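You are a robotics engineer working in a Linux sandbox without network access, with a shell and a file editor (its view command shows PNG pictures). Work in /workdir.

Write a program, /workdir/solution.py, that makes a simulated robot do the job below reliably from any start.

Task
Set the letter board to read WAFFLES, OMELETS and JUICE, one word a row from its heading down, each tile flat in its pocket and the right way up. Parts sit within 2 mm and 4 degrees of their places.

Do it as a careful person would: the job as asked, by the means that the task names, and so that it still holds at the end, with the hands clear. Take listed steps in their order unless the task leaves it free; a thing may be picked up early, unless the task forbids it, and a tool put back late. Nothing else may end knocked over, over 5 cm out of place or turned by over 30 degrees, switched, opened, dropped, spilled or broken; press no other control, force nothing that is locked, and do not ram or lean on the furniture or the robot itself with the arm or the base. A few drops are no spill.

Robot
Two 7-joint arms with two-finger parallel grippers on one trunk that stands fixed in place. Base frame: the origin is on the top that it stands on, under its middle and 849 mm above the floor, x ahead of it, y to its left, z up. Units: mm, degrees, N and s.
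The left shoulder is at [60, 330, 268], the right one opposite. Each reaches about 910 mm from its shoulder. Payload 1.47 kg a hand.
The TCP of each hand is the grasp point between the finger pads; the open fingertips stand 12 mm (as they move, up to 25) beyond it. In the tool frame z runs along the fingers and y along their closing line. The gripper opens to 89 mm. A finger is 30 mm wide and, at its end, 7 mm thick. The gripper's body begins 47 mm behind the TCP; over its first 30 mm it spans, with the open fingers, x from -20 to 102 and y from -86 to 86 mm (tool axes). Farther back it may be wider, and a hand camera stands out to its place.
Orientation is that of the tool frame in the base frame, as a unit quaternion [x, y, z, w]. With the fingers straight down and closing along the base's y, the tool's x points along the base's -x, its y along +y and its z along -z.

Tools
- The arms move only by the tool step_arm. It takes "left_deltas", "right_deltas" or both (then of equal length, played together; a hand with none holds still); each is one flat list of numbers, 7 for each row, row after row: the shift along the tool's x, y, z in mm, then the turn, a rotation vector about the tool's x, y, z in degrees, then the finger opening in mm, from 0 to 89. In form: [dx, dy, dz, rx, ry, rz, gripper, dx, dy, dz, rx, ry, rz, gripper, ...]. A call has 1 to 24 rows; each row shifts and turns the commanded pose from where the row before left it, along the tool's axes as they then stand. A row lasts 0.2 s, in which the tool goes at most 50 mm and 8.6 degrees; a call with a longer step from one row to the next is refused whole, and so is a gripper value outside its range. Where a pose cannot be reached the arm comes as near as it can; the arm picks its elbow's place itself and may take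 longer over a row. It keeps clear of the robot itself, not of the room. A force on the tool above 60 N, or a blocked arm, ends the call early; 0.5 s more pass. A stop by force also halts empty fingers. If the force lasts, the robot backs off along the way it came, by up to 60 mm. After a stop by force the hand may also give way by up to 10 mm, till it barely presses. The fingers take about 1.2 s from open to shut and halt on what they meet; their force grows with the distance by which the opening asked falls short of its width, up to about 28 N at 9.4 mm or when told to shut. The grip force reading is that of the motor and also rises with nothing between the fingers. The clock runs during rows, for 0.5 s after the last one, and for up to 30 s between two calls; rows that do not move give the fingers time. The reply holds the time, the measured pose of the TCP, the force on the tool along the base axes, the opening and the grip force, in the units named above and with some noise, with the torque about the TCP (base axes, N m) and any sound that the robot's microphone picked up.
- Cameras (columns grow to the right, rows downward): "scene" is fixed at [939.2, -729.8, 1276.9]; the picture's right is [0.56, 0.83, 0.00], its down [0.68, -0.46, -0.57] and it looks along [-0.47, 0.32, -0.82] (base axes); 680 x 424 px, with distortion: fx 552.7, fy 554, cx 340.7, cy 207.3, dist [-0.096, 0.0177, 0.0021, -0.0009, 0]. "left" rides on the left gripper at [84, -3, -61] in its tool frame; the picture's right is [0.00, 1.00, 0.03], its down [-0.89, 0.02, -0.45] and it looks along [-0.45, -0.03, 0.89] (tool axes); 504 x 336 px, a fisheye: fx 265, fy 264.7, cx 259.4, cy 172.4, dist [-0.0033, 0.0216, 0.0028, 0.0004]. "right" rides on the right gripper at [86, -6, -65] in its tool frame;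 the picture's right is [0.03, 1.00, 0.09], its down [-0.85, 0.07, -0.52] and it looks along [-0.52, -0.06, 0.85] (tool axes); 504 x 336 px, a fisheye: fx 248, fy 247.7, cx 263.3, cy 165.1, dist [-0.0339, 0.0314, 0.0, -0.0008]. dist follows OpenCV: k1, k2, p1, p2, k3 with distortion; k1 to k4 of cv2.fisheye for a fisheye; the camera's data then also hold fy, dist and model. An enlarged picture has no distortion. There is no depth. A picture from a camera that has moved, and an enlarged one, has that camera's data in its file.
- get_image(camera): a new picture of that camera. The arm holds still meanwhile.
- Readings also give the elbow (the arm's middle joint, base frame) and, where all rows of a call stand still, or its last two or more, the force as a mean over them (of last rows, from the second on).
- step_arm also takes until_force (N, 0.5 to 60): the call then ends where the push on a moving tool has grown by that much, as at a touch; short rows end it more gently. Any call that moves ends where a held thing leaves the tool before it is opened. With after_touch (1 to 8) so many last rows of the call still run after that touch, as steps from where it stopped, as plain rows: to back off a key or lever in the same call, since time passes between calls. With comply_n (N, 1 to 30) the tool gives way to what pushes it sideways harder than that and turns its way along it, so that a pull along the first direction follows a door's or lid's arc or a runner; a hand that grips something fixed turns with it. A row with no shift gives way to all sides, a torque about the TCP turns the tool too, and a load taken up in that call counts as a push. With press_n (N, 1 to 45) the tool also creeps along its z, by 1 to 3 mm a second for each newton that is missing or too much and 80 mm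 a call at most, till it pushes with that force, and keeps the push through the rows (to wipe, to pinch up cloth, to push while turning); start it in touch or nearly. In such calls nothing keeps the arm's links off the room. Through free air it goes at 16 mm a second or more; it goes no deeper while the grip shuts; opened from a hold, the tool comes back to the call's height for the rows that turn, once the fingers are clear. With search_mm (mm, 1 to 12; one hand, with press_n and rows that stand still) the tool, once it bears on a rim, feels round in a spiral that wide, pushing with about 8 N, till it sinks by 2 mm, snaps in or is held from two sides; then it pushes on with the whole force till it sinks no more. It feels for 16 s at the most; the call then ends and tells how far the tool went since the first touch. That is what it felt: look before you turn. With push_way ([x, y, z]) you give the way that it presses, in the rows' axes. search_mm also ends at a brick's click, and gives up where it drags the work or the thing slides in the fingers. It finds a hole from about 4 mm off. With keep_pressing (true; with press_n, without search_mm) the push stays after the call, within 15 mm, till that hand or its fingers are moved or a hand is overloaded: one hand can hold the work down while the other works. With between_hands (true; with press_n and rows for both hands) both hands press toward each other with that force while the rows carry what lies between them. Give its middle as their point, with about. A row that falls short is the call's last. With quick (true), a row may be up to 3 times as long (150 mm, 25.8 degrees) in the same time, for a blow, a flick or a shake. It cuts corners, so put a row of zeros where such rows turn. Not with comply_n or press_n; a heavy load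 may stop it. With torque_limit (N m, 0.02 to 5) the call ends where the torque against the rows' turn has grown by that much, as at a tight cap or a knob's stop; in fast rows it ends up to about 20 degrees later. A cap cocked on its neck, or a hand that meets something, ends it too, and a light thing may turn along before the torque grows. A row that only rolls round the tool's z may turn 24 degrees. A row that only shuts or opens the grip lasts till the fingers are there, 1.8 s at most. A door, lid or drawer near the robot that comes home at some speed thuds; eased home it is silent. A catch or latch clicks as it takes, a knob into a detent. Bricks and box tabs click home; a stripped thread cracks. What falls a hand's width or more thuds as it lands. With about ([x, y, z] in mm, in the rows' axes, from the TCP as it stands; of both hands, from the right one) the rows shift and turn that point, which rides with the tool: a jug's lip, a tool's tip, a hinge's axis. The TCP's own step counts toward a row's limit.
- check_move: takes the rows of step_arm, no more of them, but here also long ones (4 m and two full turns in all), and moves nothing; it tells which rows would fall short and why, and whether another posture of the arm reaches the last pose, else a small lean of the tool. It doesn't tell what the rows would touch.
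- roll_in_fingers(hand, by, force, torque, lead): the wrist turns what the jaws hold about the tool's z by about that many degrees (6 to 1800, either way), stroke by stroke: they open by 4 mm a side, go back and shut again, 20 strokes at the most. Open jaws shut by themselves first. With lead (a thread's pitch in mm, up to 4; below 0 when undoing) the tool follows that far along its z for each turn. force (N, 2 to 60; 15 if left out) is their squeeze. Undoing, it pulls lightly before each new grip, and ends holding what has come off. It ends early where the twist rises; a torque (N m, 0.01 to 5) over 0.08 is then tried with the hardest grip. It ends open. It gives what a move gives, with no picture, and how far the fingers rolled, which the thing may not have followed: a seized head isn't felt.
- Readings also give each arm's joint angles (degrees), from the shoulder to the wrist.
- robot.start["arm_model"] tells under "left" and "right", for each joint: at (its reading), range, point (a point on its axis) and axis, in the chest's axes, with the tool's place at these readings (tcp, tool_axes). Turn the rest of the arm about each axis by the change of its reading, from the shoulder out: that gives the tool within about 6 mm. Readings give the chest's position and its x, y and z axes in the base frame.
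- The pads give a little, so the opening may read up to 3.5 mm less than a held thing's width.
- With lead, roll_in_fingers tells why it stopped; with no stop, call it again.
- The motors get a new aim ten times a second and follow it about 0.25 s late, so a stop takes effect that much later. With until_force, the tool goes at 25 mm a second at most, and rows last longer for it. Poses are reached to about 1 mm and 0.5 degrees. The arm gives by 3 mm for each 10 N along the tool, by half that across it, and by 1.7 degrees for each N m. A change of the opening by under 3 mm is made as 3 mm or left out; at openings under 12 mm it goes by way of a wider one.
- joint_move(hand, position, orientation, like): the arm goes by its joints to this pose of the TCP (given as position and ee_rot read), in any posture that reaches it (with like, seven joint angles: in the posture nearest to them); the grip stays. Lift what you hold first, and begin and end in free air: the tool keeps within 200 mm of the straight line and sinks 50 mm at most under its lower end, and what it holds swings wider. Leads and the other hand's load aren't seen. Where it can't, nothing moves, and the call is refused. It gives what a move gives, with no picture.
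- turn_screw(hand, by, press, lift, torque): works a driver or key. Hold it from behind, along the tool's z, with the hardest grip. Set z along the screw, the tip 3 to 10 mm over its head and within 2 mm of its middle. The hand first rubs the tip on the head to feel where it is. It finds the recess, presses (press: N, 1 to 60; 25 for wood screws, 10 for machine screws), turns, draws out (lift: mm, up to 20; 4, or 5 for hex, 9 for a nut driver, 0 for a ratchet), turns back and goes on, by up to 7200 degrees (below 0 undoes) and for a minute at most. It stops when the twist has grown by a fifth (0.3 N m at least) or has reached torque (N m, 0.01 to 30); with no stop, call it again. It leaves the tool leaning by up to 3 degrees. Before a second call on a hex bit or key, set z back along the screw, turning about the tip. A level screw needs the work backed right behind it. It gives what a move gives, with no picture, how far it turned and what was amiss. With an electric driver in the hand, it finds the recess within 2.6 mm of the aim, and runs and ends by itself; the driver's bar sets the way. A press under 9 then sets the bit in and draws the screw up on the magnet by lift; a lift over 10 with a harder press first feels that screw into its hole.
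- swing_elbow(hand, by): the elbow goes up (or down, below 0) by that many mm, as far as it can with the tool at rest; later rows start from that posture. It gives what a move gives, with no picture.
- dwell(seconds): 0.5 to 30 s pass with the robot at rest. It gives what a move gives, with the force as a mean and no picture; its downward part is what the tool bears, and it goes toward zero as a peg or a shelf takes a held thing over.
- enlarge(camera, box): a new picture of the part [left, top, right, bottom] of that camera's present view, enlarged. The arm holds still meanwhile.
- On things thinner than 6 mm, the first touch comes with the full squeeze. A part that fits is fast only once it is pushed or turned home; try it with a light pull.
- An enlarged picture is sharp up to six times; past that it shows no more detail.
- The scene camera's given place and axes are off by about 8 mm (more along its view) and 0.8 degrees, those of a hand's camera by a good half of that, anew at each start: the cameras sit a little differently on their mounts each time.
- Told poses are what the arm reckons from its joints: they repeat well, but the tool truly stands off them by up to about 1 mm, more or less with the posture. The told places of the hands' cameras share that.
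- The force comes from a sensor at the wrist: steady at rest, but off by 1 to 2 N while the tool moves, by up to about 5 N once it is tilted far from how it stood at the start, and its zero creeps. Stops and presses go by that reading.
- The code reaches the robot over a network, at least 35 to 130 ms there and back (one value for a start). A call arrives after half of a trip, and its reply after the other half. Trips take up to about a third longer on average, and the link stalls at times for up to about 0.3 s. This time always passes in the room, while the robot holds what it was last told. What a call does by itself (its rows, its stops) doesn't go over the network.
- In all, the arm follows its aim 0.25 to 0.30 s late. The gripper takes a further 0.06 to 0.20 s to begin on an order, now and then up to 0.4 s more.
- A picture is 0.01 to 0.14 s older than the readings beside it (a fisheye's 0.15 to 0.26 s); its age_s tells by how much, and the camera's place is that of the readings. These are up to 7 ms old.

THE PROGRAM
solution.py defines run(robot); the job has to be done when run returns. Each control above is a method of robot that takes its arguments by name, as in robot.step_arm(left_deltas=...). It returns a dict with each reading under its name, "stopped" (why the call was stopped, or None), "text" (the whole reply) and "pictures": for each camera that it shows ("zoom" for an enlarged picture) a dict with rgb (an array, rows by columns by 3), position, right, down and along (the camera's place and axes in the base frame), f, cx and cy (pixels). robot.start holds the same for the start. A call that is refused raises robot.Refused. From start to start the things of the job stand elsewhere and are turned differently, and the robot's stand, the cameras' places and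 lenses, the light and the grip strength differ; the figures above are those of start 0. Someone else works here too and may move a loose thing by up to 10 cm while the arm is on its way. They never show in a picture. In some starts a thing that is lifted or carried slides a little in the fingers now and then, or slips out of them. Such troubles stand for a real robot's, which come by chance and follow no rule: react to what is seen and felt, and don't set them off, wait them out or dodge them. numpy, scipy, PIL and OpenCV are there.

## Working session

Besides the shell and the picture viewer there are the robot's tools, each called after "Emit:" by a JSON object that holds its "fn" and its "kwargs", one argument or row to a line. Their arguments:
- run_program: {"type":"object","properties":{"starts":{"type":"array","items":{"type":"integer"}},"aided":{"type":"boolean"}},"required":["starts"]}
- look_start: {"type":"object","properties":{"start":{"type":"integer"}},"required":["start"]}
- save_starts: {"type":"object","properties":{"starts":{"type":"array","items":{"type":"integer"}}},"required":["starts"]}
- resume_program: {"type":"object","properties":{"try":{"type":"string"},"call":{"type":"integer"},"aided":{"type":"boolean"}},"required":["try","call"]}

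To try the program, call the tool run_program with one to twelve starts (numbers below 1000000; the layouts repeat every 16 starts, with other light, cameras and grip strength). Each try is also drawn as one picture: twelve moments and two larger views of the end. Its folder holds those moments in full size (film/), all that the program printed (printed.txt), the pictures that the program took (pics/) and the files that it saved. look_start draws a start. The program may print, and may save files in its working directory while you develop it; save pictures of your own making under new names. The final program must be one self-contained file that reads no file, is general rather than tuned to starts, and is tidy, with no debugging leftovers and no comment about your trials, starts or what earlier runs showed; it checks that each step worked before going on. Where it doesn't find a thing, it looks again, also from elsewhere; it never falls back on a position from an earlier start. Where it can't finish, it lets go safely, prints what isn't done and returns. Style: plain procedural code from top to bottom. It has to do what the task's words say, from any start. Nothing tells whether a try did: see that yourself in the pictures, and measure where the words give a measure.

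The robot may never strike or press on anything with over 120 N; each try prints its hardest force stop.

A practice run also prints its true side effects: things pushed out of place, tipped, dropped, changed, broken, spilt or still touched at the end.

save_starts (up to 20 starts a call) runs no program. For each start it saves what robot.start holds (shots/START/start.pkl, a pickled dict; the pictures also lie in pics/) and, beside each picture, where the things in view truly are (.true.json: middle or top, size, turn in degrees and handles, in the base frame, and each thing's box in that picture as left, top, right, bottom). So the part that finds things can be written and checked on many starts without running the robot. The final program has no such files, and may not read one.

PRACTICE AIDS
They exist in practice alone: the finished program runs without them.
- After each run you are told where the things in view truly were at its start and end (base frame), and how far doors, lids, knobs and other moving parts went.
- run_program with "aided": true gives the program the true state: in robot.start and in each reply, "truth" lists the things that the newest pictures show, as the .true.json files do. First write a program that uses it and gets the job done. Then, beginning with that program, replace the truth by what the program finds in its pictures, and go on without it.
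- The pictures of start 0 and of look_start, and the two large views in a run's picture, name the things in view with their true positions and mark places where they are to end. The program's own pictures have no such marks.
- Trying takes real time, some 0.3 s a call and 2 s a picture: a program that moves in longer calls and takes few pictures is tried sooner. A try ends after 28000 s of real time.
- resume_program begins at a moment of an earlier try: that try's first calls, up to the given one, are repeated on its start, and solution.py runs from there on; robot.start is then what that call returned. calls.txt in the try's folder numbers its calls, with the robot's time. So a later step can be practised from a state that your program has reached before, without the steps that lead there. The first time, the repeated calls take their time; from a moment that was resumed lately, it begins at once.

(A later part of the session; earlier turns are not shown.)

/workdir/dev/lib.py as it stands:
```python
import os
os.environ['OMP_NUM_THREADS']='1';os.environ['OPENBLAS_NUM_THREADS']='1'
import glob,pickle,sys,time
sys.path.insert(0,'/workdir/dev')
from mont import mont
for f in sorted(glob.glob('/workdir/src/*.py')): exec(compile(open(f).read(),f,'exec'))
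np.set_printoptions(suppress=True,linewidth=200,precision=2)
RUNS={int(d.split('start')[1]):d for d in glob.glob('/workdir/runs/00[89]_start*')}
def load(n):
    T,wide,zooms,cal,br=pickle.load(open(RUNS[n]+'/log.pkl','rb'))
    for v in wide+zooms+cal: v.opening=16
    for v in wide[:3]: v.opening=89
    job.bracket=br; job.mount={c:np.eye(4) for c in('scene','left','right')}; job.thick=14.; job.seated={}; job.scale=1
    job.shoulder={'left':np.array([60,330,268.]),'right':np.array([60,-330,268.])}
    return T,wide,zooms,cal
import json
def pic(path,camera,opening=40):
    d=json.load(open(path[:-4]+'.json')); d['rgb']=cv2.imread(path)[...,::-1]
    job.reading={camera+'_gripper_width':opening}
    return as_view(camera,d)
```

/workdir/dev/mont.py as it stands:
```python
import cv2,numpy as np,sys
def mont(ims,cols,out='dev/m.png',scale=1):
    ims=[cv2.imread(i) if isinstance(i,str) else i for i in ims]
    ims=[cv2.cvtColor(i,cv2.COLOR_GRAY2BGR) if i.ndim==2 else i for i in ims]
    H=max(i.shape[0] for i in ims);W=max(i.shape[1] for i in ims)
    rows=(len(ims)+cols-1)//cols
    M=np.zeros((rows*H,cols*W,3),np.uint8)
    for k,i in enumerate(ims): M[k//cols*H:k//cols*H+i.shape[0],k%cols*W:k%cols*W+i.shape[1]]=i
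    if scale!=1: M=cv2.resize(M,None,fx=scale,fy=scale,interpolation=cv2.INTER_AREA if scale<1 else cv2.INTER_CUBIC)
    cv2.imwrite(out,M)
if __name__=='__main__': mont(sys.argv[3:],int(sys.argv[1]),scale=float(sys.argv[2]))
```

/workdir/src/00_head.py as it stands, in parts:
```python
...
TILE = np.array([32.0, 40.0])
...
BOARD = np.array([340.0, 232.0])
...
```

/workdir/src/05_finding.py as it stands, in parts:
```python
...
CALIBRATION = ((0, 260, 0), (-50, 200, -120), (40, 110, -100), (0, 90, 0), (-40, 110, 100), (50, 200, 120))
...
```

Emit:
{"fn": "run_program", "kwargs": {
  "starts": [3,5,6,7,8,9,10,11,12,13,14,15],
  "aided": true
}}

```text
start 3: the program ran to its end; ended at 956 s after 757 calls; force stops 0; side effects: none; picture: runs/018_start3/film.png
truly, at the start (base frame, mm): letter board middle [399.0, 1.0, 6.0], turned 90.0 degrees; letter tile middle [526.0, -408.0, 4.0], turned 83.0 degrees; letter tile middle [422.0, 348.0, 4.0], turned -146.0 degrees; letter tile middle [683.0, -245.0, 4.0], turned 83.0 degrees; letter tile middle [354.0, 433.0, 4.0], turned 11.0 degrees; letter tile middle [294.0, 304.0, 4.0], turned -64.0 degrees; letter tile middle [386.0, -211.0, 4.0], turned 93.0 degrees; letter tile middle [402.0, 227.0, 4.0], turned -54.0 degrees; letter tile middle [384.0, -387.0, 4.0], turned -144.0 degrees; letter tile middle [269.0, -266.0, 4.0], turned -78.0 degrees; letter tile middle [622.0, 320.0, 4.0], turned 142.0 degrees; letter tile middle [555.0, -280.0, 4.0], turned -79.0 degrees; letter tile middle [220.0, 198.0, 4.0], turned 53.0 degrees; letter tile middle [401.0, -299.0, 4.0], turned 8.0 degrees; letter tile middle [465.0, -232.0, 4.0], turned -27.0 degrees; letter tile middle [535.0, 313.0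, 4.0], turned 46.0 degrees
truly, at the end (base frame, mm): letter board middle [399.0, 1.0, 6.0], turned 90.0 degrees; letter tile middle [355.0, -133.0, 17.0], turned 90.0 degrees; letter tile middle [354.0, -88.0, 17.0], turned 90.0 degrees; letter tile middle [354.0, -44.0, 17.0], turned 90.0 degrees; letter tile middle [354.0, 1.0, 17.0], turned 90.0 degrees; letter tile middle [354.0, 45.0, 17.0], turned 90.0 degrees; letter tile middle [415.0, -44.0, 17.0], turned 90.0 degrees; letter tile middle [353.0, 136.0, 17.0], turned 90.0 degrees; letter tile middle [416.0, -134.0, 17.0], turned 90.0 degrees; letter tile middle [415.0, -89.0, 17.0], turned 90.0 degrees; letter tile middle [476.0, 91.0, 17.0], turned 90.0 degrees; letter tile middle [415.0, 1.0, 17.0], turned 90.0 degrees; letter tile middle [354.0, 90.0, 17.0], turned 90.0 degrees; letter tile middle [415.0, 91.0, 17.0], turned 90.0 degrees; letter tile middle [415.0, 136.0, 17.0], turned 90.0 degrees; letter tile middle [476.0, -89.0, 17.0], turned 90.0 degrees

start 5: the program ran to its end; ended at 1065 s after 863 calls; force stops 0; side effects: none; picture: runs/018_start5/film.png
truly, at the start (base frame, mm): letter board middle [278.0, -21.0, 1.0], turned 83.0 degrees; letter tile middle [346.0, -290.0, 0.0], turned -29.0 degrees; letter tile middle [654.0, -275.0, 0.0], turned -70.0 degrees; letter tile middle [234.0, -265.0, 0.0], turned -13.0 degrees; letter tile middle [213.0, -335.0, 0.0], turned -119.0 degrees; letter tile middle [292.0, 358.0, 0.0], turned -50.0 degrees; letter tile middle [478.0, 273.0, 0.0], turned -51.0 degrees; letter tile middle [408.0, -344.0, 0.0], turned -43.0 degrees; letter tile middle [286.0, 196.0, 0.0], turned 153.0 degrees; letter tile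 middle [381.0, -235.0, 0.0], turned 105.0 degrees; letter tile middle [312.0, -228.0, 0.0], turned 108.0 degrees; letter tile middle [157.0, -260.0, 0.0], turned 172.0 degrees; letter tile middle [451.0, -148.0, 0.0], turned -14.0 degrees; letter tile middle [321.0, 268.0, 0.0], turned -153.0 degrees; letter tile middle [444.0, 442.0, 0.0], turned -146.0 degrees; letter tile middle [185.0, 331.0, 0.0], turned 63.0 degrees
truly, at the end (base frame, mm): letter board middle [278.0, -21.0, 1.0], turned 83.0 degrees; letter tile middle [223.0, -135.0, 10.0], turned 83.0 degrees; letter tile middle [228.0, -95.0, 10.0], turned 83.0 degrees; letter tile middle [233.0, -56.0, 10.0], turned 83.0 degrees; letter tile middle [238.0, -15.0, 10.0], turned 83.0 degrees; letter tile middle [243.0, 23.0, 10.0], turned 83.0 degrees; letter tile middle [357.0, 50.0, 10.0], turned 83.0 degrees; letter tile middle [308.0, 97.0, 10.0], turned 83.0 degrees; letter tile middle [277.0, -142.0, 10.0], turned 83.0 degrees; letter tile middle [282.0, -102.0, 10.0], turned 83.0 degrees; letter tile middle [287.0, -62.0, 10.0], turned 83.0 degrees; letter tile middle [292.0, -22.0, 10.0], turned 83.0 degrees; letter tile middle [249.0, 64.0, 10.0], turned 83.0 degrees; letter tile middle [302.0, 56.0, 10.0], turned 83.0 degrees; letter tile middle [253.0, 104.0, 10.0], turned 83.0 degrees; letter tile middle [337.0, -109.0, 10.0], turned 83.0 degrees

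start 6: the program ran to its end; ended at 1081 s after 913 calls; force stops 0; side effects: none; picture: runs/018_start6/film.png
truly, at the start (base frame, mm): letter board middle [367.0, -32.0, 2.0], turned 89.0 degrees; letter tile middle [355.0, -410.0, 0.0], turned -134.0 degrees; letter tile middle [423.0, 252.0, 0.0], turned -173.0 degrees; letter tile middle [609.0, -125.0, 0.0], turned 133.0 degrees; letter tile middle [502.0, 177.0, 0.0], turned 124.0 degrees; letter tile middle [375.0, -258.0, 0.0], turned -80.0 degrees; letter tile middle [232.0, -289.0, 0.0], turned 169.0 degrees; letter tile middle [183.0, 156.0, 0.0], turned -107.0 degrees; letter tile middle [534.0, 411.0, 0.0], turned 152.0 degrees; letter tile middle [370.0, -344.0, 0.0], turned 25.0 degrees; letter tile middle [516.0, 317.0, 0.0], turned -88.0 degrees; letter tile middle [487.0, -289.0, 0.0], turned -20.0 degrees; letter tile middle [500.0, 247.0, 0.0], turned 7.0 degrees; letter tile middle [564.0, -427.0, 0.0], turned -35.0 degrees; letter tile middle [247.0, 239.0, 0.0], turned 127.0 degrees; letter tile middle [460.0, -358.0, 0.0], turned 165.0 degrees
truly, at the end (base frame, mm): letter board middle [367.0, -32.0, 2.0], turned 89.0 degrees; letter tile middle [320.0, -161.0, 12.0], turned 89.0 degrees; letter tile middle [321.0, -117.0, 12.0], turned 88.0 degrees; letter tile middle [323.0, -30.0, 12.0], turned 88.0 degrees; letter tile middle [323.0, -74.0, 12.0], turned 88.0 degrees; letter tile middle [325.0, 13.0, 12.0], turned 88.0 degrees; letter tile middle [325.0, 57.0, 12.0], turned 88.0 degrees; letter tile middle [327.0, 100.0, 12.0], turned 88.0 degrees; letter tile middle [380.0, -163.0, 12.0], turned 88.0 degrees; letter tile middle [381.0, -119.0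, 12.0], turned 88.0 degrees; letter tile middle [382.0, -75.0, 12.0], turned 89.0 degrees; letter tile middle [383.0, -32.0, 12.0], turned 89.0 degrees; letter tile middle [445.0, 53.0, 12.0], turned 88.0 degrees; letter tile middle [385.0, 55.0, 12.0], turned 88.0 degrees; letter tile middle [386.0, 99.0, 12.0], turned 89.0 degrees; letter tile middle [440.0, -121.0, 12.0], turned 89.0 degrees

start 7: the program ran to its end; ended at 1246 s after 1069 calls; force stops 0; side effects: none; picture: runs/018_start7/film.png
truly, at the start (base frame, mm): letter board middle [367.0, 6.0, 5.0], turned -86.0 degrees; letter tile middle [351.0, 198.0, 3.0], turned -85.0 degrees; letter tile middle [194.0, 298.0, 3.0], turned 180.0 degrees; letter tile middle [223.0, 221.0, 3.0], turned 5.0 degrees; letter tile middle [402.0, 374.0, 3.0], turned -68.0 degrees; letter tile middle [43.0, 235.0, 3.0], turned 23.0 degrees; letter tile middle [146.0, 206.0, 3.0], turned -10.0 degrees; letter tile middle [380.0, -343.0, 3.0], turned 11.0 degrees; letter tile middle [328.0, -241.0, 3.0], turned 48.0 degrees; letter tile middle [154.0, 365.0, 3.0], turned -17.0 degrees; letter tile middle [398.0, 297.0, 3.0], turned -63.0 degrees; letter tile middle [290.0, -368.0, 3.0], turned 119.0 degrees; letter tile middle [560.0, 178.0, 3.0], turned -133.0 degrees; letter tile middle [333.0, -467.0, 3.0], turned -107.0 degrees; letter tile middle [589.0, -318.0, 3.0], turned -67.0 degrees; letter tile middle [428.0, -431.0, 3.0], turned -9.0 degrees
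truly, at the end (base frame, mm): letter board middle [367.0, 6.0, 5.0], turned -86.0 degrees; letter tile middle [400.0, 130.0, 15.0], turned -86.0 degrees; letter tile middle [402.0, 89.0, 15.0], turned -87.0 degrees; letter tile middle [408.0, 8.0, 15.0], turned -86.0 degrees; letter tile middle [405.0, 48.0, 15.0], turned -86.0 degrees; letter tile middle [353.0, 4.0, 15.0], turned -87.0 degrees; letter tile middle [303.0, -80.0, 15.0], turned -86.0 degrees; letter tile middle [360.0, -117.0, 15.0], turned -87.0 degrees; letter tile middle [345.0, 126.0, 15.0], turned -86.0 degrees; letter tile middle [348.0, 85.0, 15.0], turned -86.0 degrees; letter tile middle [351.0, 45.0, 15.0], turned -86.0 degrees; letter tile middle [411.0, -32.0, 15.0], turned -86.0 degrees; letter tile middle [355.0, -36.0, 15.0], turned -86.0 degrees; letter tile middle [358.0, -76.0, 15.0], turned -87.0 degrees; letter tile middle [416.0, -113.0, 15.0], turned -86.0 degrees; letter tile middle [293.0, 82.0, 15.0], turned -86.0 degrees

start 8: the program ran to its end; ended at 1062 s after 839 calls; force stops 0; side effects: none; picture: runs/018_start8/film.png
truly, at the start (base frame, mm): letter board middle [369.0, 31.0, 6.0], turned -99.0 degrees; letter tile middle [341.0, 295.0, 5.0], turned -175.0 degrees; letter tile middle [202.0, -408.0, 5.0], turned 179.0 degrees; letter tile middle [219.0, 401.0, 5.0], turned -17.0 degrees; letter tile middle [288.0, -273.0, 5.0], turned 159.0 degrees; letter tile middle [628.0, 295.0, 5.0], turned 58.0 degrees; letter tile middle [175.0, -151.0, 5.0], turned -82.0 degrees; letter tile middle [420.0, 261.0, 5.0], turned 70.0 degrees; letter tile middle [376.0, 405.0, 5.0], turned 172.0 degrees; letter tile middle [214.0, -293.0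, 5.0], turned 54.0 degrees; letter tile middle [604.0, 161.0, 5.0], turned 167.0 degrees; letter tile middle [459.0, 375.0, 5.0], turned -33.0 degrees; letter tile middle [231.0, -226.0, 5.0], turned -24.0 degrees; letter tile middle [465.0, 309.0, 5.0], turned 79.0 degrees; letter tile middle [563.0, -211.0, 5.0], turned -104.0 degrees; letter tile middle [442.0, -257.0, 5.0], turned 73.0 degrees
truly, at the end (base frame, mm): letter board middle [369.0, 31.0, 6.0], turned -99.0 degrees; letter tile middle [435.0, 161.0, 16.0], turned -98.0 degrees; letter tile middle [429.0, 116.0, 16.0], turned -99.0 degrees; letter tile middle [414.0, 24.0, 16.0], turned -98.0 degrees; letter tile middle [422.0, 69.0, 16.0], turned -98.0 degrees; letter tile middle [408.0, -22.0, 16.0], turned -99.0 degrees; letter tile middle [276.0, -49.0, 16.0], turned -99.0 degrees; letter tile middle [394.0, -114.0, 16.0], turned -99.0 degrees; letter tile middle [373.0, 171.0, 16.0], turned -98.0 degrees; letter tile middle [366.0, 125.0, 16.0], turned -99.0 degrees; letter tile middle [401.0, -68.0, 16.0], turned -99.0 degrees; letter tile middle [353.0, 33.0, 16.0], turned -99.0 degrees; letter tile middle [346.0, -12.0, 16.0], turned -99.0 degrees; letter tile middle [338.0, -58.0, 16.0], turned -99.0 degrees; letter tile middle [332.0, -104.0, 16.0], turned -99.0 degrees; letter tile middle [304.0, 134.0, 16.0], turned -99.0 degrees

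start 9: the program ran to its end; ended at 1619 s after 1442 calls; force stops 0; side effects: none; picture: runs/018_start9/film.png
truly, at the start (base frame, mm): letter board middle [328.0, -18.0, 6.0], turned 91.0 degrees; letter tile middle [318.0, 188.0, 5.0], turned -160.0 degrees; letter tile middle [552.0, -180.0, 5.0], turned -149.0 degrees; letter tile middle [218.0, 193.0, 5.0], turned 114.0 degrees; letter tile middle [203.0, -226.0, 5.0], turned 166.0 degrees; letter tile middle [261.0, 360.0, 5.0], turned 101.0 degrees; letter tile middle [540.0, -316.0, 5.0], turned -168.0 degrees; letter tile middle [359.0, 240.0, 5.0], turned 179.0 degrees; letter tile middle [283.0, -292.0, 5.0], turned 0.0 degrees; letter tile middle [578.0, 376.0, 5.0], turned 116.0 degrees; letter tile middle [394.0, -311.0, 5.0], turned -89.0 degrees; letter tile middle [100.0, -233.0, 5.0], turned -120.0 degrees; letter tile middle [518.0, 234.0, 5.0], turned -18.0 degrees; letter tile middle [557.0, -255.0, 5.0], turned 105.0 degrees; letter tile middle [571.0, 140.0, 5.0], turned 102.0 degrees; letter tile middle [279.0, -360.0, 5.0], turned 158.0 degrees
truly, at the end (base frame, mm): letter board middle [328.0, -18.0, 6.0], turned 91.0 degrees; letter tile middle [288.0, -143.0, 15.0], turned 90.0 degrees; letter tile middle [287.0, -102.0, 15.0], turned 90.0 degrees; letter tile middle [287.0, -18.0, 15.0], turned 91.0 degrees; letter tile middle [287.0, -60.0, 15.0], turned 91.0 degrees; letter tile middle [286.0, 24.0, 15.0], turned 90.0 degrees; letter tile middle [343.0, 25.0, 15.0], turned 90.0 degrees; letter tile middle [374.0, 195.0, 5.0], turned -28.0 degrees; letter tile middle [345.0, -143.0, 15.0], turned 91.0 degrees; letter tile middle [345.0,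 -101.0, 15.0], turned 91.0 degrees; letter tile middle [344.0, -59.0, 15.0], turned 90.0 degrees; letter tile middle [344.0, -18.0, 15.0], turned 91.0 degrees; letter tile middle [400.0, 66.0, 15.0], turned 90.0 degrees; letter tile middle [343.0, 67.0, 15.0], turned 90.0 degrees; letter tile middle [285.0, 107.0, 15.0], turned 90.0 degrees; letter tile middle [402.0, -100.0, 15.0], turned 90.0 degrees

start 10: the program ran to its end; ended at 3926 s after 3425 calls; force stops 0; side effects: none; picture: runs/018_start10/film.png
truly, at the start (base frame, mm): letter board middle [315.0, 397.0, 5.0], turned -78.0 degrees; letter tile middle [213.0, 662.0, 4.0], turned -170.0 degrees; letter tile middle [123.0, 444.0, 4.0], turned -150.0 degrees; letter tile middle [548.0, 242.0, 4.0], turned -58.0 degrees; letter tile middle [111.0, 564.0, 4.0], turned -26.0 degrees; letter tile middle [344.0, 160.0, 4.0], turned 90.0 degrees; letter tile middle [286.0, 601.0, 4.0], turned -55.0 degrees; letter tile middle [48.0, 591.0, 4.0], turned -54.0 degrees; letter tile middle [108.0, 244.0, 4.0], turned -155.0 degrees; letter tile middle [366.0, 599.0, 4.0], turned 0.0 degrees; letter tile middle [114.0, 682.0, 4.0], turned -152.0 degrees; letter tile middle [504.0, 318.0, 4.0], turned -44.0 degrees; letter tile middle [417.0, 196.0, 4.0], turned -70.0 degrees; letter tile middle [231.0, 109.0, 4.0], turned -75.0 degrees; letter tile middle [173.0, 596.0, 4.0], turned -58.0 degrees; letter tile middle [289.0, 665.0, 4.0], turned 166.0 degrees
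truly, at the end (base frame, mm):

start 11: the program ran to its end; ended at 962 s after 776 calls; force stops 0; side effects: none; picture: runs/018_start11/film.png
truly, at the start (base frame, mm): letter board middle [346.0, 30.0, 0.0], turned 96.0 degrees; letter tile middle [157.0, 86.0, -2.0], turned 139.0 degrees; letter tile middle [601.0, -273.0, -2.0], turned -119.0 degrees; letter tile middle [326.0, 247.0, -2.0], turned -66.0 degrees; letter tile middle [567.0, 112.0, -2.0], turned 157.0 degrees; letter tile middle [443.0, -197.0, -2.0], turned 178.0 degrees; letter tile middle [167.0, 202.0, -2.0], turned -161.0 degrees; letter tile middle [245.0, 240.0, -2.0], turned 156.0 degrees; letter tile middle [362.0, 340.0, -2.0], turned -43.0 degrees; letter tile middle [534.0, -241.0, -2.0], turned -118.0 degrees; letter tile middle [477.0, -260.0, -2.0], turned -166.0 degrees; letter tile middle [184.0, -101.0, -2.0], turned -175.0 degrees; letter tile middle [485.0, 404.0, -2.0], turned 63.0 degrees; letter tile middle [365.0, -205.0, -2.0], turned 110.0 degrees; letter tile middle [520.0, -171.0, -2.0], turned -3.0 degrees; letter tile middle [556.0, 320.0, -2.0], turned 50.0 degrees
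truly, at the end (base frame, mm): letter board middle [346.0, 30.0, 0.0], turned 96.0 degrees; letter tile middle [317.0, -107.0, 10.0], turned 96.0 degrees; letter tile middle [312.0, -62.0, 10.0], turned 96.0 degrees; letter tile middle [307.0, -19.0, 10.0], turned 96.0 degrees; letter tile middle [303.0, 26.0, 10.0], turned 96.0 degrees; letter tile middle [297.0, 70.0, 10.0], turned 96.0 degrees; letter tile middle [357.0, 77.0, 10.0], turned 96.0 degrees; letter tile middle [288.0, 158.0, 10.0], turned 96.0 degrees; letter tile middle [377.0, -100.0, 10.0], turned 96.0 degrees; letter tile middle [372.0, -56.0, 10.0], turned 96.0 degrees; letter tile middle [368.0, -11.0, 10.0], turned 96.0 degrees; letter tile middle [363.0, 32.0, 10.0], turned 96.0 degrees; letter tile middle [413.0, 127.0, 10.0], turned 96.0 degrees; letter tile middle [353.0, 120.0, 10.0], turned 96.0 degrees; letter tile middle [348.0, 165.0, 10.0], turned 96.0 degrees; letter tile middle [432.0, -50.0, 10.0], turned 96.0 degrees

start 12: the program ran to its end; ended at 1051 s after 822 calls; force stops 0; side effects: none; picture: runs/018_start12/film.png
truly, at the start (base frame, mm): letter board middle [368.0, 22.0, 2.0], turned 95.0 degrees; letter tile middle [280.0, -186.0, 1.0], turned 177.0 degrees; letter tile middle [81.0, -169.0, 1.0], turned 65.0 degrees; letter tile middle [569.0, -43.0, 1.0], turned 98.0 degrees; letter tile middle [451.0, 249.0, 1.0], turned 81.0 degrees; letter tile middle [538.0, -316.0, 1.0], turned 112.0 degrees; letter tile middle [433.0, -214.0, 1.0], turned -174.0 degrees; letter tile middle [576.0, 117.0, 1.0], turned -122.0 degrees; letter tile middle [344.0, -307.0, 1.0], turned -154.0 degrees; letter tile middle [147.0, 202.0, 1.0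], turned 93.0 degrees; letter tile middle [422.0, -316.0, 1.0], turned -11.0 degrees; letter tile middle [187.0, 108.0, 1.0], turned -69.0 degrees; letter tile middle [551.0, 268.0, 1.0], turned -35.0 degrees; letter tile middle [332.0, -237.0, 1.0], turned 166.0 degrees; letter tile middle [499.0, -268.0, 1.0], turned -101.0 degrees; letter tile middle [283.0, 220.0, 1.0], turned -81.0 degrees
truly, at the end (base frame, mm): letter board middle [368.0, 22.0, 2.0], turned 95.0 degrees; letter tile middle [336.0, -111.0, 10.0], turned 95.0 degrees; letter tile middle [332.0, -68.0, 10.0], turned 95.0 degrees; letter tile middle [329.0, -25.0, 10.0], turned 95.0 degrees; letter tile middle [325.0, 19.0, 10.0], turned 95.0 degrees; letter tile middle [384.0, 24.0, 10.0], turned 95.0 degrees; letter tile middle [318.0, 105.0, 10.0], turned 95.0 degrees; letter tile middle [314.0, 149.0, 10.0], turned 94.0 degrees; letter tile middle [394.0, -106.0, 10.0], turned 95.0 degrees; letter tile middle [391.0, -63.0, 10.0], turned 95.0 degrees; letter tile middle [380.0, 67.0, 10.0], turned 95.0 degrees; letter tile middle [322.0, 62.0, 10.0], turned 95.0 degrees; letter tile middle [388.0, -19.0, 10.0], turned 94.0 degrees; letter tile middle [377.0, 110.0, 10.0], turned 95.0 degrees; letter tile middle [373.0, 154.0, 10.0], turned 94.0 degrees; letter tile middle [450.0, -58.0, 10.0], turned 95.0 degrees

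start 13: the program ran to its end; ended at 3141 s after 2930 calls; force stops 0; side effects: none; picture: runs/018_start13/film.png
truly, at the start (base frame, mm): letter board middle [337.0, -31.0, 4.0], turned -94.0 degrees; letter tile middle [311.0, 273.0, 3.0], turned 99.0 degrees; letter tile middle [237.0, 302.0, 3.0], turned 22.0 degrees; letter tile middle [520.0, 186.0, 3.0], turned -147.0 degrees; letter tile middle [213.0, -278.0, 3.0], turned -64.0 degrees; letter tile middle [266.0, -361.0, 3.0], turned 82.0 degrees; letter tile middle [344.0, -302.0, 3.0], turned -3.0 degrees; letter tile middle [322.0, -229.0, 3.0], turned 84.0 degrees; letter tile middle [176.0, 161.0, 3.0], turned -28.0 degrees; letter tile middle [523.0, -304.0, 3.0], turned -66.0 degrees; letter tile middle [485.0, 353.0, 3.0], turned 165.0 degrees; letter tile middle [389.0, 225.0, 3.0], turned -176.0 degrees; letter tile middle [442.0, 255.0, 3.0], turned 53.0 degrees; letter tile middle [394.0, -228.0, 3.0], turned -98.0 degrees; letter tile middle [109.0, -425.0, 3.0], turned -39.0 degrees; letter tile middle [339.0, 215.0, 3.0], turned 165.0 degrees
truly, at the end (base frame, mm): letter board middle [338.0, -31.0, 4.0], turned -94.0 degrees; letter tile middle [386.0, 87.0, 12.0], turned -94.0 degrees; letter tile middle [384.0, 47.0, 12.0], turned -94.0 degrees; letter tile middle [380.0, 7.0, 12.0], turned -94.0 degrees; letter tile middle [378.0, -34.0, 12.0], turned -94.0 degrees; letter tile middle [376.0, -75.0, 12.0], turned -94.0 degrees; letter tile middle [325.0, 10.0, 12.0], turned -94.0 degrees; letter tile middle [370.0, -156.0, 12.0], turned -94.0 degrees; letter tile middle [331.0, 91.0, 12.0], turned -94.0 degrees; letter tile middle [328.0, 51.0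, 12.0], turned -94.0 degrees; letter tile middle [262.0, -108.0, 12.0], turned -94.0 degrees; letter tile middle [323.0, -31.0, 12.0], turned -94.0 degrees; letter tile middle [320.0, -71.0, 12.0], turned -94.0 degrees; letter tile middle [318.0, -111.0, 12.0], turned -94.0 degrees; letter tile middle [20.0, -581.0, 3.0], turned 20.0 degrees; letter tile middle [273.0, 54.0, 12.0], turned -94.0 degrees

start 14: the program ran to its end; ended at 1016 s after 865 calls; force stops 0; side effects: none; picture: runs/018_start14/film.png
truly, at the start (base frame, mm): letter board middle [339.0, 68.0, 4.0], turned 10.0 degrees; letter tile middle [563.0, -103.0, 3.0], turned 64.0 degrees; letter tile middle [133.0, -155.0, 3.0], turned -63.0 degrees; letter tile middle [627.0, 215.0, 3.0], turned 17.0 degrees; letter tile middle [744.0, 25.0, 3.0], turned -53.0 degrees; letter tile middle [109.0, -225.0, 3.0], turned 57.0 degrees; letter tile middle [140.0, 41.0, 3.0], turned 157.0 degrees; letter tile middle [641.0, -76.0, 3.0], turned 118.0 degrees; letter tile middle [296.0, -191.0, 3.0], turned 71.0 degrees; letter tile middle [558.0, -19.0, 3.0], turned 24.0 degrees; letter tile middle [283.0, -128.0, 3.0], turned -71.0 degrees; letter tile middle [544.0, 121.0, 3.0], turned -68.0 degrees; letter tile middle [91.0, -18.0, 3.0], turned 25.0 degrees; letter tile middle [380.0, 229.0, 3.0], turned 37.0 degrees; letter tile middle [634.0, 16.0, 3.0], turned 149.0 degrees; letter tile middle [6.0, -78.0, 3.0], turned 91.0 degrees
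truly, at the end (base frame, mm): letter board middle [339.0, 68.0, 4.0], turned 10.0 degrees; letter tile middle [211.0, 86.0, 14.0], turned 10.0 degrees; letter tile middle [251.0, 93.0, 14.0], turned 10.0 degrees; letter tile middle [292.0, 101.0, 14.0], turned 10.0 degrees; letter tile middle [332.0, 108.0, 14.0], turned 10.0 degrees; letter tile middle [342.0, 53.0, 14.0], turned 10.0 degrees; letter tile middle [302.0, 46.0, 14.0], turned 10.0 degrees; letter tile middle [463.0, 75.0, 14.0], turned 10.0 degrees; letter tile middle [221.0, 31.0, 14.0], turned 10.0 degrees; letter tile middle [261.0, 38.0, 14.0], turned 10.0 degrees; letter tile middle [412.0, 123.0, 14.0], turned 10.0 degrees; letter tile middle [372.0, 115.0, 14.0], turned 10.0 degrees; letter tile middle [382.0, 60.0, 14.0], turned 10.0 degrees; letter tile middle [423.0, 68.0, 14.0], turned 10.0 degrees; letter tile middle [453.0, 130.0, 14.0], turned 10.0 degrees; letter tile middle [271.0, -17.0, 14.0], turned 10.0 degrees

start 15: the program ran to its end; ended at 195 s after 174 calls; force stops 0; side effects: none; picture: runs/018_start15/film.png
truly, at the start (base frame, mm): letter board middle [334.0, -6.0, 4.0], turned 91.0 degrees; letter tile middle [197.0, -243.0, 2.0], turned -85.0 degrees; letter tile middle [512.0, 238.0, 2.0], turned 66.0 degrees; letter tile middle [458.0, -328.0, 2.0], turned 22.0 degrees; letter tile middle [329.0, 352.0, 2.0], turned -144.0 degrees; letter tile middle [364.0, -405.0, 2.0], turned 175.0 degrees; letter tile middle [273.0, -240.0, 2.0], turned 162.0 degrees; letter tile middle [400.0, -287.0, 2.0], turned 166.0 degrees; letter tile middle [570.0, -423.0, 2.0], turned 115.0 degrees; letter tile middle [595.0, 148.0, 2.0], turned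 -7.0 degrees; letter tile middle [368.0, 227.0, 2.0], turned -134.0 degrees; letter tile middle [131.0, -215.0, 2.0], turned 76.0 degrees; letter tile middle [411.0, 316.0, 2.0], turned -112.0 degrees; letter tile middle [255.0, -347.0, 2.0], turned -1.0 degrees; letter tile middle [345.0, -251.0, 2.0], turned 178.0 degrees; letter tile middle [68.0, 166.0, 2.0], turned 138.0 degrees
truly, at the end (base frame, mm): letter board middle [334.0, -6.0, 4.0], turned 91.0 degrees; letter tile middle [197.0, -243.0, 2.0], turned -85.0 degrees; letter tile middle [512.0, 238.0, 2.0], turned 66.0 degrees; letter tile middle [458.0, -328.0, 2.0], turned 22.0 degrees; letter tile middle [329.0, 352.0, 2.0], turned -144.0 degrees; letter tile middle [364.0, -405.0, 2.0], turned 175.0 degrees; letter tile middle [273.0, -240.0, 2.0], turned 162.0 degrees; letter tile middle [400.0, -287.0, 2.0], turned 166.0 degrees; letter tile middle [570.0, -423.0, 2.0], turned 115.0 degrees; letter tile middle [595.0, 148.0, 2.0], turned -7.0 degrees; letter tile middle [368.0, 227.0, 2.0], turned -134.0 degrees; letter tile middle [131.0, -215.0, 2.0], turned 76.0 degrees; letter tile middle [411.0, 316.0, 2.0], turned -112.0 degrees; letter tile middle [255.0, -347.0, 2.0], turned -1.0 degrees; letter tile middle [345.0, -251.0, 2.0], turned 178.0 degrees; letter tile middle [68.0, 166.0, 2.0], turned 138.0 degrees
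```

```bash
cd /workdir; cat > dev/cnt.py <<'EOF'
import sys,glob,re,collections
for d in sorted(glob.glob(f'/workdir/runs/{sys.argv[1]}_start*'),key=lambda d:int(d.split('start')[1])):
    s=open(d+'/printed.txt').read()
    c=collections.Counter(re.findall(r'MOVE STOP|TRAVEL FAIL|CALIBRATION FAIL|SEEK BOARD|SEEK TILES|BOARD LOST|APPROACH FAIL|TILE NOT THERE|PICK TOUCH|PICK FAIL|HELD BAD|RIM|NOT SEATED|INSPECT FAIL|PUT DOWN|DROPPED|CRASH| elbow|lifted',s))
    e=re.findall(r'\[(\d+)s/\d+\] end (\d+)',s)
    print(d.split('/')[-1],e[0] if e else '', 'OK' if 'board reads' in s else '*** '+''.join(re.findall('Not fin.*',s)),', '.join(f'{k.strip().lower()} {v}' for k,v in c.items()))
EOF
python dev/cnt.py 018; grep -v '^ *$' runs/018_start15/printed.txt | tail -12 | cut -c1-200
```

```text
018_start3 ('956', '19') OK rim 2, elbow 2, move stop 1, travel fail 1, dropped 1, seek tiles 1
018_start5 ('1065', '19') OK elbow 10, rim 5, move stop 1, travel fail 1, dropped 1, seek tiles 1, held bad 3, put down 3, lifted 2
018_start6 ('1081', '19') OK elbow 9, rim 4, tile not there 1, pick fail 1, seek tiles 1, lifted 3, put down 3, move stop 1, travel fail 10
018_start7 ('1246', '19') OK elbow 6, rim 15, tile not there 1, pick fail 1, travel fail 2, seek tiles 1, lifted 1, put down 3
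018_start8 ('1062', '19') OK rim 8, elbow 4, move stop 1, travel fail 1, dropped 1, seek tiles 1
018_start9 ('1619', '18') *** Not finished, as no tile is to be seen for S. Letters not set: S elbow 5, tile not there 1, pick fail 1, seek tiles 6, rim 5, move stop 2, travel fail 2, dropped 2, lifted 5, put down 1
018_start10 ('3926', '16') *** Not finished, as no tile is to be seen for AM. Letters not set: A O M rim 40, tile not there 3, pick fail 5, elbow 10, move stop 128, travel fail 65, dropped 5, seek tiles 5, put down 64
018_start11 ('962', '19') OK rim 1, tile not there 1, pick fail 1, seek tiles 1, elbow 11
018_start12 ('1050', '19') OK elbow 4, pick touch 1, tile not there 1, pick fail 1, move stop 1, travel fail 1, dropped 1, seek tiles 1, rim 6
018_start13 ('3141', '18') *** Not finished, as too many tries failed. Letters not set: S seek tiles 1, rim 11, elbow 78, lifted 2, tile not there 1, pick fail 1, put down 94, travel fail 94
018_start14 ('1016', '19') OK rim 12, elbow 4, lifted 2, tile not there 1, pick fail 1, put down 2
018_start15 ('195', '0') *** Not finished, as the table's height could not be felt. Letters not set: W A F F L E S O M E L E T S J U I C E 
[114s/183]  mount left 6 0.92 0.41 [-1.27 -0.26  0.07 -0.66 -0.08 -0.08] [333.85  -5.59  11.73   0.     0.    91.13] 1.0922
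[132s/197]  mount right 1 0.96 0.16 [ 0.   -0.   -0.    0.15  0.05  0.02] [330.83  -8.76  11.73   0.     0.    90.93] 1.0801
[137s/202]  mount right 2 0.95 0.12 [-0.04 -2.3  -3.5   0.27  0.06  0.02] [333.72  -5.88  12.61   0.     0.    90.93] 1.083
[139s/204]  mount right 3 0.88 0.12 [-0.82 -2.22 -4.07  0.31  0.2  -0.11] [333.73  -5.73  11.99   0.     0.    91.11] 1.0868
[143s/208]  mount right 4 0.91 0.27 [-1.23 -2.17 -4.48  0.33  0.25 -0.06] [333.84  -5.68  11.74   0.     0.    91.07] 1.0891
[147s/212]  mount right 5 0.93 0.58 [-0.95 -1.92 -5.24  0.33  0.21 -0.01] [333.78  -5.81  12.19   0.     0.    91.  ] 1.0907
[149s/216]  mount right 6 0.93 0.67 [-1.   -2.12 -5.25  0.31  0.21 -0.13] [333.73  -5.74  11.77   0.     0.    91.12] 1.0925
[157s/221]  feel right [333.73  -5.74  11.77] 11.528571428571432
[157s/222]   board 0.95 716 [-0.18  0.48 -0.02 -0.03 -0.13  0.01]
[157s/222]  mount right 6 0.93 0.67 [-0.99 -2.22 -5.03  0.31  0.21 -0.13] [333.73  -5.74  11.53   0.     0.    91.12] 1.0925
Not finished, as the table's height could not be felt. Letters not set: W A F F L E S O M E L E T S J U I C E
[195s/386] end 0 16 checks
```

```bash
cd /workdir && cat > dev/t22.py <<'EOF'
from lib import *
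run=sys.argv[1]
L=pickle.load(open(f'/workdir/runs/{run}/log.pkl','rb'))
W=[l for l in L if l[0]=='wide'][0]
mont([v.rgb[...,::-1] for v in W[1]],4,'/workdir/dev/m.png',0.7)
EOF
python dev/t22.py 018_start15; grep -v '^ *$' runs/018_start9/printed.txt | grep -nE 'SEEK|DROP|STOP| S ' | cut -c1-230; echo; grep -v '^ *$' runs/018_start13/printed.txt | grep -E 'survey|SEEK|take S|PUT|TRAVEL' | head -14| cut -c1-230
```

```text
25:[210s/423] SEEK TILES F ->  [('F', array([ 204., -226.,   14.,    0.,    0.,  166.])), ('F', array([199., 267.,  12.,   0.,   0., 108.]))]
50:[354s/583] take S [359.5 239.9  12.3   0.    0.  178.9] right grip [ 0.  0. 16.  0. -0.  0.] 38 51 pocket 6 cost 11 nope 0 [  48.   45.   20.   79.  -16.   60. -108.]
51:[362s/590] MOVE STOP right stopped in row 6 (right hand): the held thing left the tool; the commanded pose is now the measured one goal [285.55  87.    82.94  90.53   0.     0.  ] now [333.5  185.1   83.5  147.12   0.02  -0.47]
53:[362s/590] DROPPED S [333.5 185.1  83.5]
54:[490s/801] SEEK TILES S -> S [('S', array([571., 139.,  11.,   0.,   0., 102.]))]
124:[966s/1327] take S [571.1 139.4  12.3   0.    0.  102. ] left grip [ 0.  0. 16.  0. -0.  0.] 38 51 pocket 6 cost 111 nope 0 [ 53.  30. -36. 109.  23.  49. 107.]
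129:[993s/1359]   seated 6 S 0.99 [-0.15 -0.25  0.37 -0.   -0.02 -0.04] tries 4 side 0
132:[1016s/1382] MOVE STOP left stopped in row 10 (left hand): the held thing left the tool; the commanded pose is now the measured one goal [343.91 -81.17  82.58 -89.46   0.     0.  ] now [515.   163.9  114.6  -80.92  -0.17  -0.1
135:[1016s/1382] DROPPED M [515.  163.9 114.6]
136:[1142s/1592] SEEK TILES MS -> S [('M', array([557., 223.,  11.,   0.,   0.,  78.]))]
152:[1370s/1906] SEEK TILES S -> S []
153:[1493s/2110] SEEK TILES S -> S []
154:[1613s/2295] SEEK TILES S -> S []

[183s/389] survey 19 missing T thick 12.25 table -3.27 spots 758 ['left', 'right']
[188s/402] SEEK TILES T ->  [('T', array([ 395., -225.,   13.,   -0.,   -0.,  -98.]))]
[265s/486] take S [ 321.3 -229.4    9.5    0.     0.    84.3] right grip [  0.   0.  16. 180.  -0.   0.] 37 50 pocket 6 cost 13 nope 0 [ -4. -24.  28. 165.  18.  37. 104.]
[893s/1183] take S [ 109.2 -425.1    9.5    0.     0.   -38.6] right grip [ -0. -19.  19. 270. -30.   0.] 29 42 pocket None cost 266 nope 0 [ -30.   35.  -85.  157. -139.  -64.  151.]
[914s/1212] take S [  67.5 -456.7    9.4    0.     0.   -38.9] right grip [ -0. -13.  17. 270. -15.   0.] 29 42 pocket None cost 223 nope 16 [ -16.   36. -105.  160. -138.  -57.  149.]
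[933s/1231] PUT DOWN right [   2.21 -590.66   81.76 -148.87  -15.14    0.04]
[942s/1239] take S [  16.4 -581.9   10.     0.     0.   -58.7] right grip [ 0.  0. 16.  0. -0.  0.] 37 50 pocket 13 cost 13 nope 0 [ -24.   15.  -86.  142. -156.  -39.  111.]
[948s/1249] TRAVEL FAIL right [ 315.66 -132.44   57.6   -93.51    0.      0.  ] [  16.48 -581.95   81.33  -58.7    -0.02   -0.01]
[960s/1262] PUT DOWN right [  20.26 -580.     81.75  -78.8    -0.14   -0.15]
[965s/1267] take S [  20.  -580.2    9.9    0.     0.   -78.8] right grip [ 0.  0. 16.  0. -0.  0.] 37 50 pocket 13 cost 13 nope 0 [ -21.   16.  -88.  143. -154.  -39.  130.]
[972s/1276] TRAVEL FAIL right [ 315.66 -132.44   57.6   -93.51    0.      0.  ] [  19.85 -580.12   81.34  -78.79    0.01    0.08]
[984s/1288] PUT DOWN right [  20.49 -579.87   82.32  -58.67    0.07    0.23]
[989s/1293] take S [  20.5 -580.8   10.     0.     0.   -58.2] right grip [ 0.  0. 16.  0. -0.  0.] 37 50 pocket 13 cost 13 nope 0 [ -22.   14.  -86.  143. -157.  -39.  112.]
[996s/1302] TRAVEL FAIL right [ 315.66 -132.44   57.6   -93.51    0.      0.  ] [  20.38 -580.86   81.18  -58.26    0.      0.  ]
```

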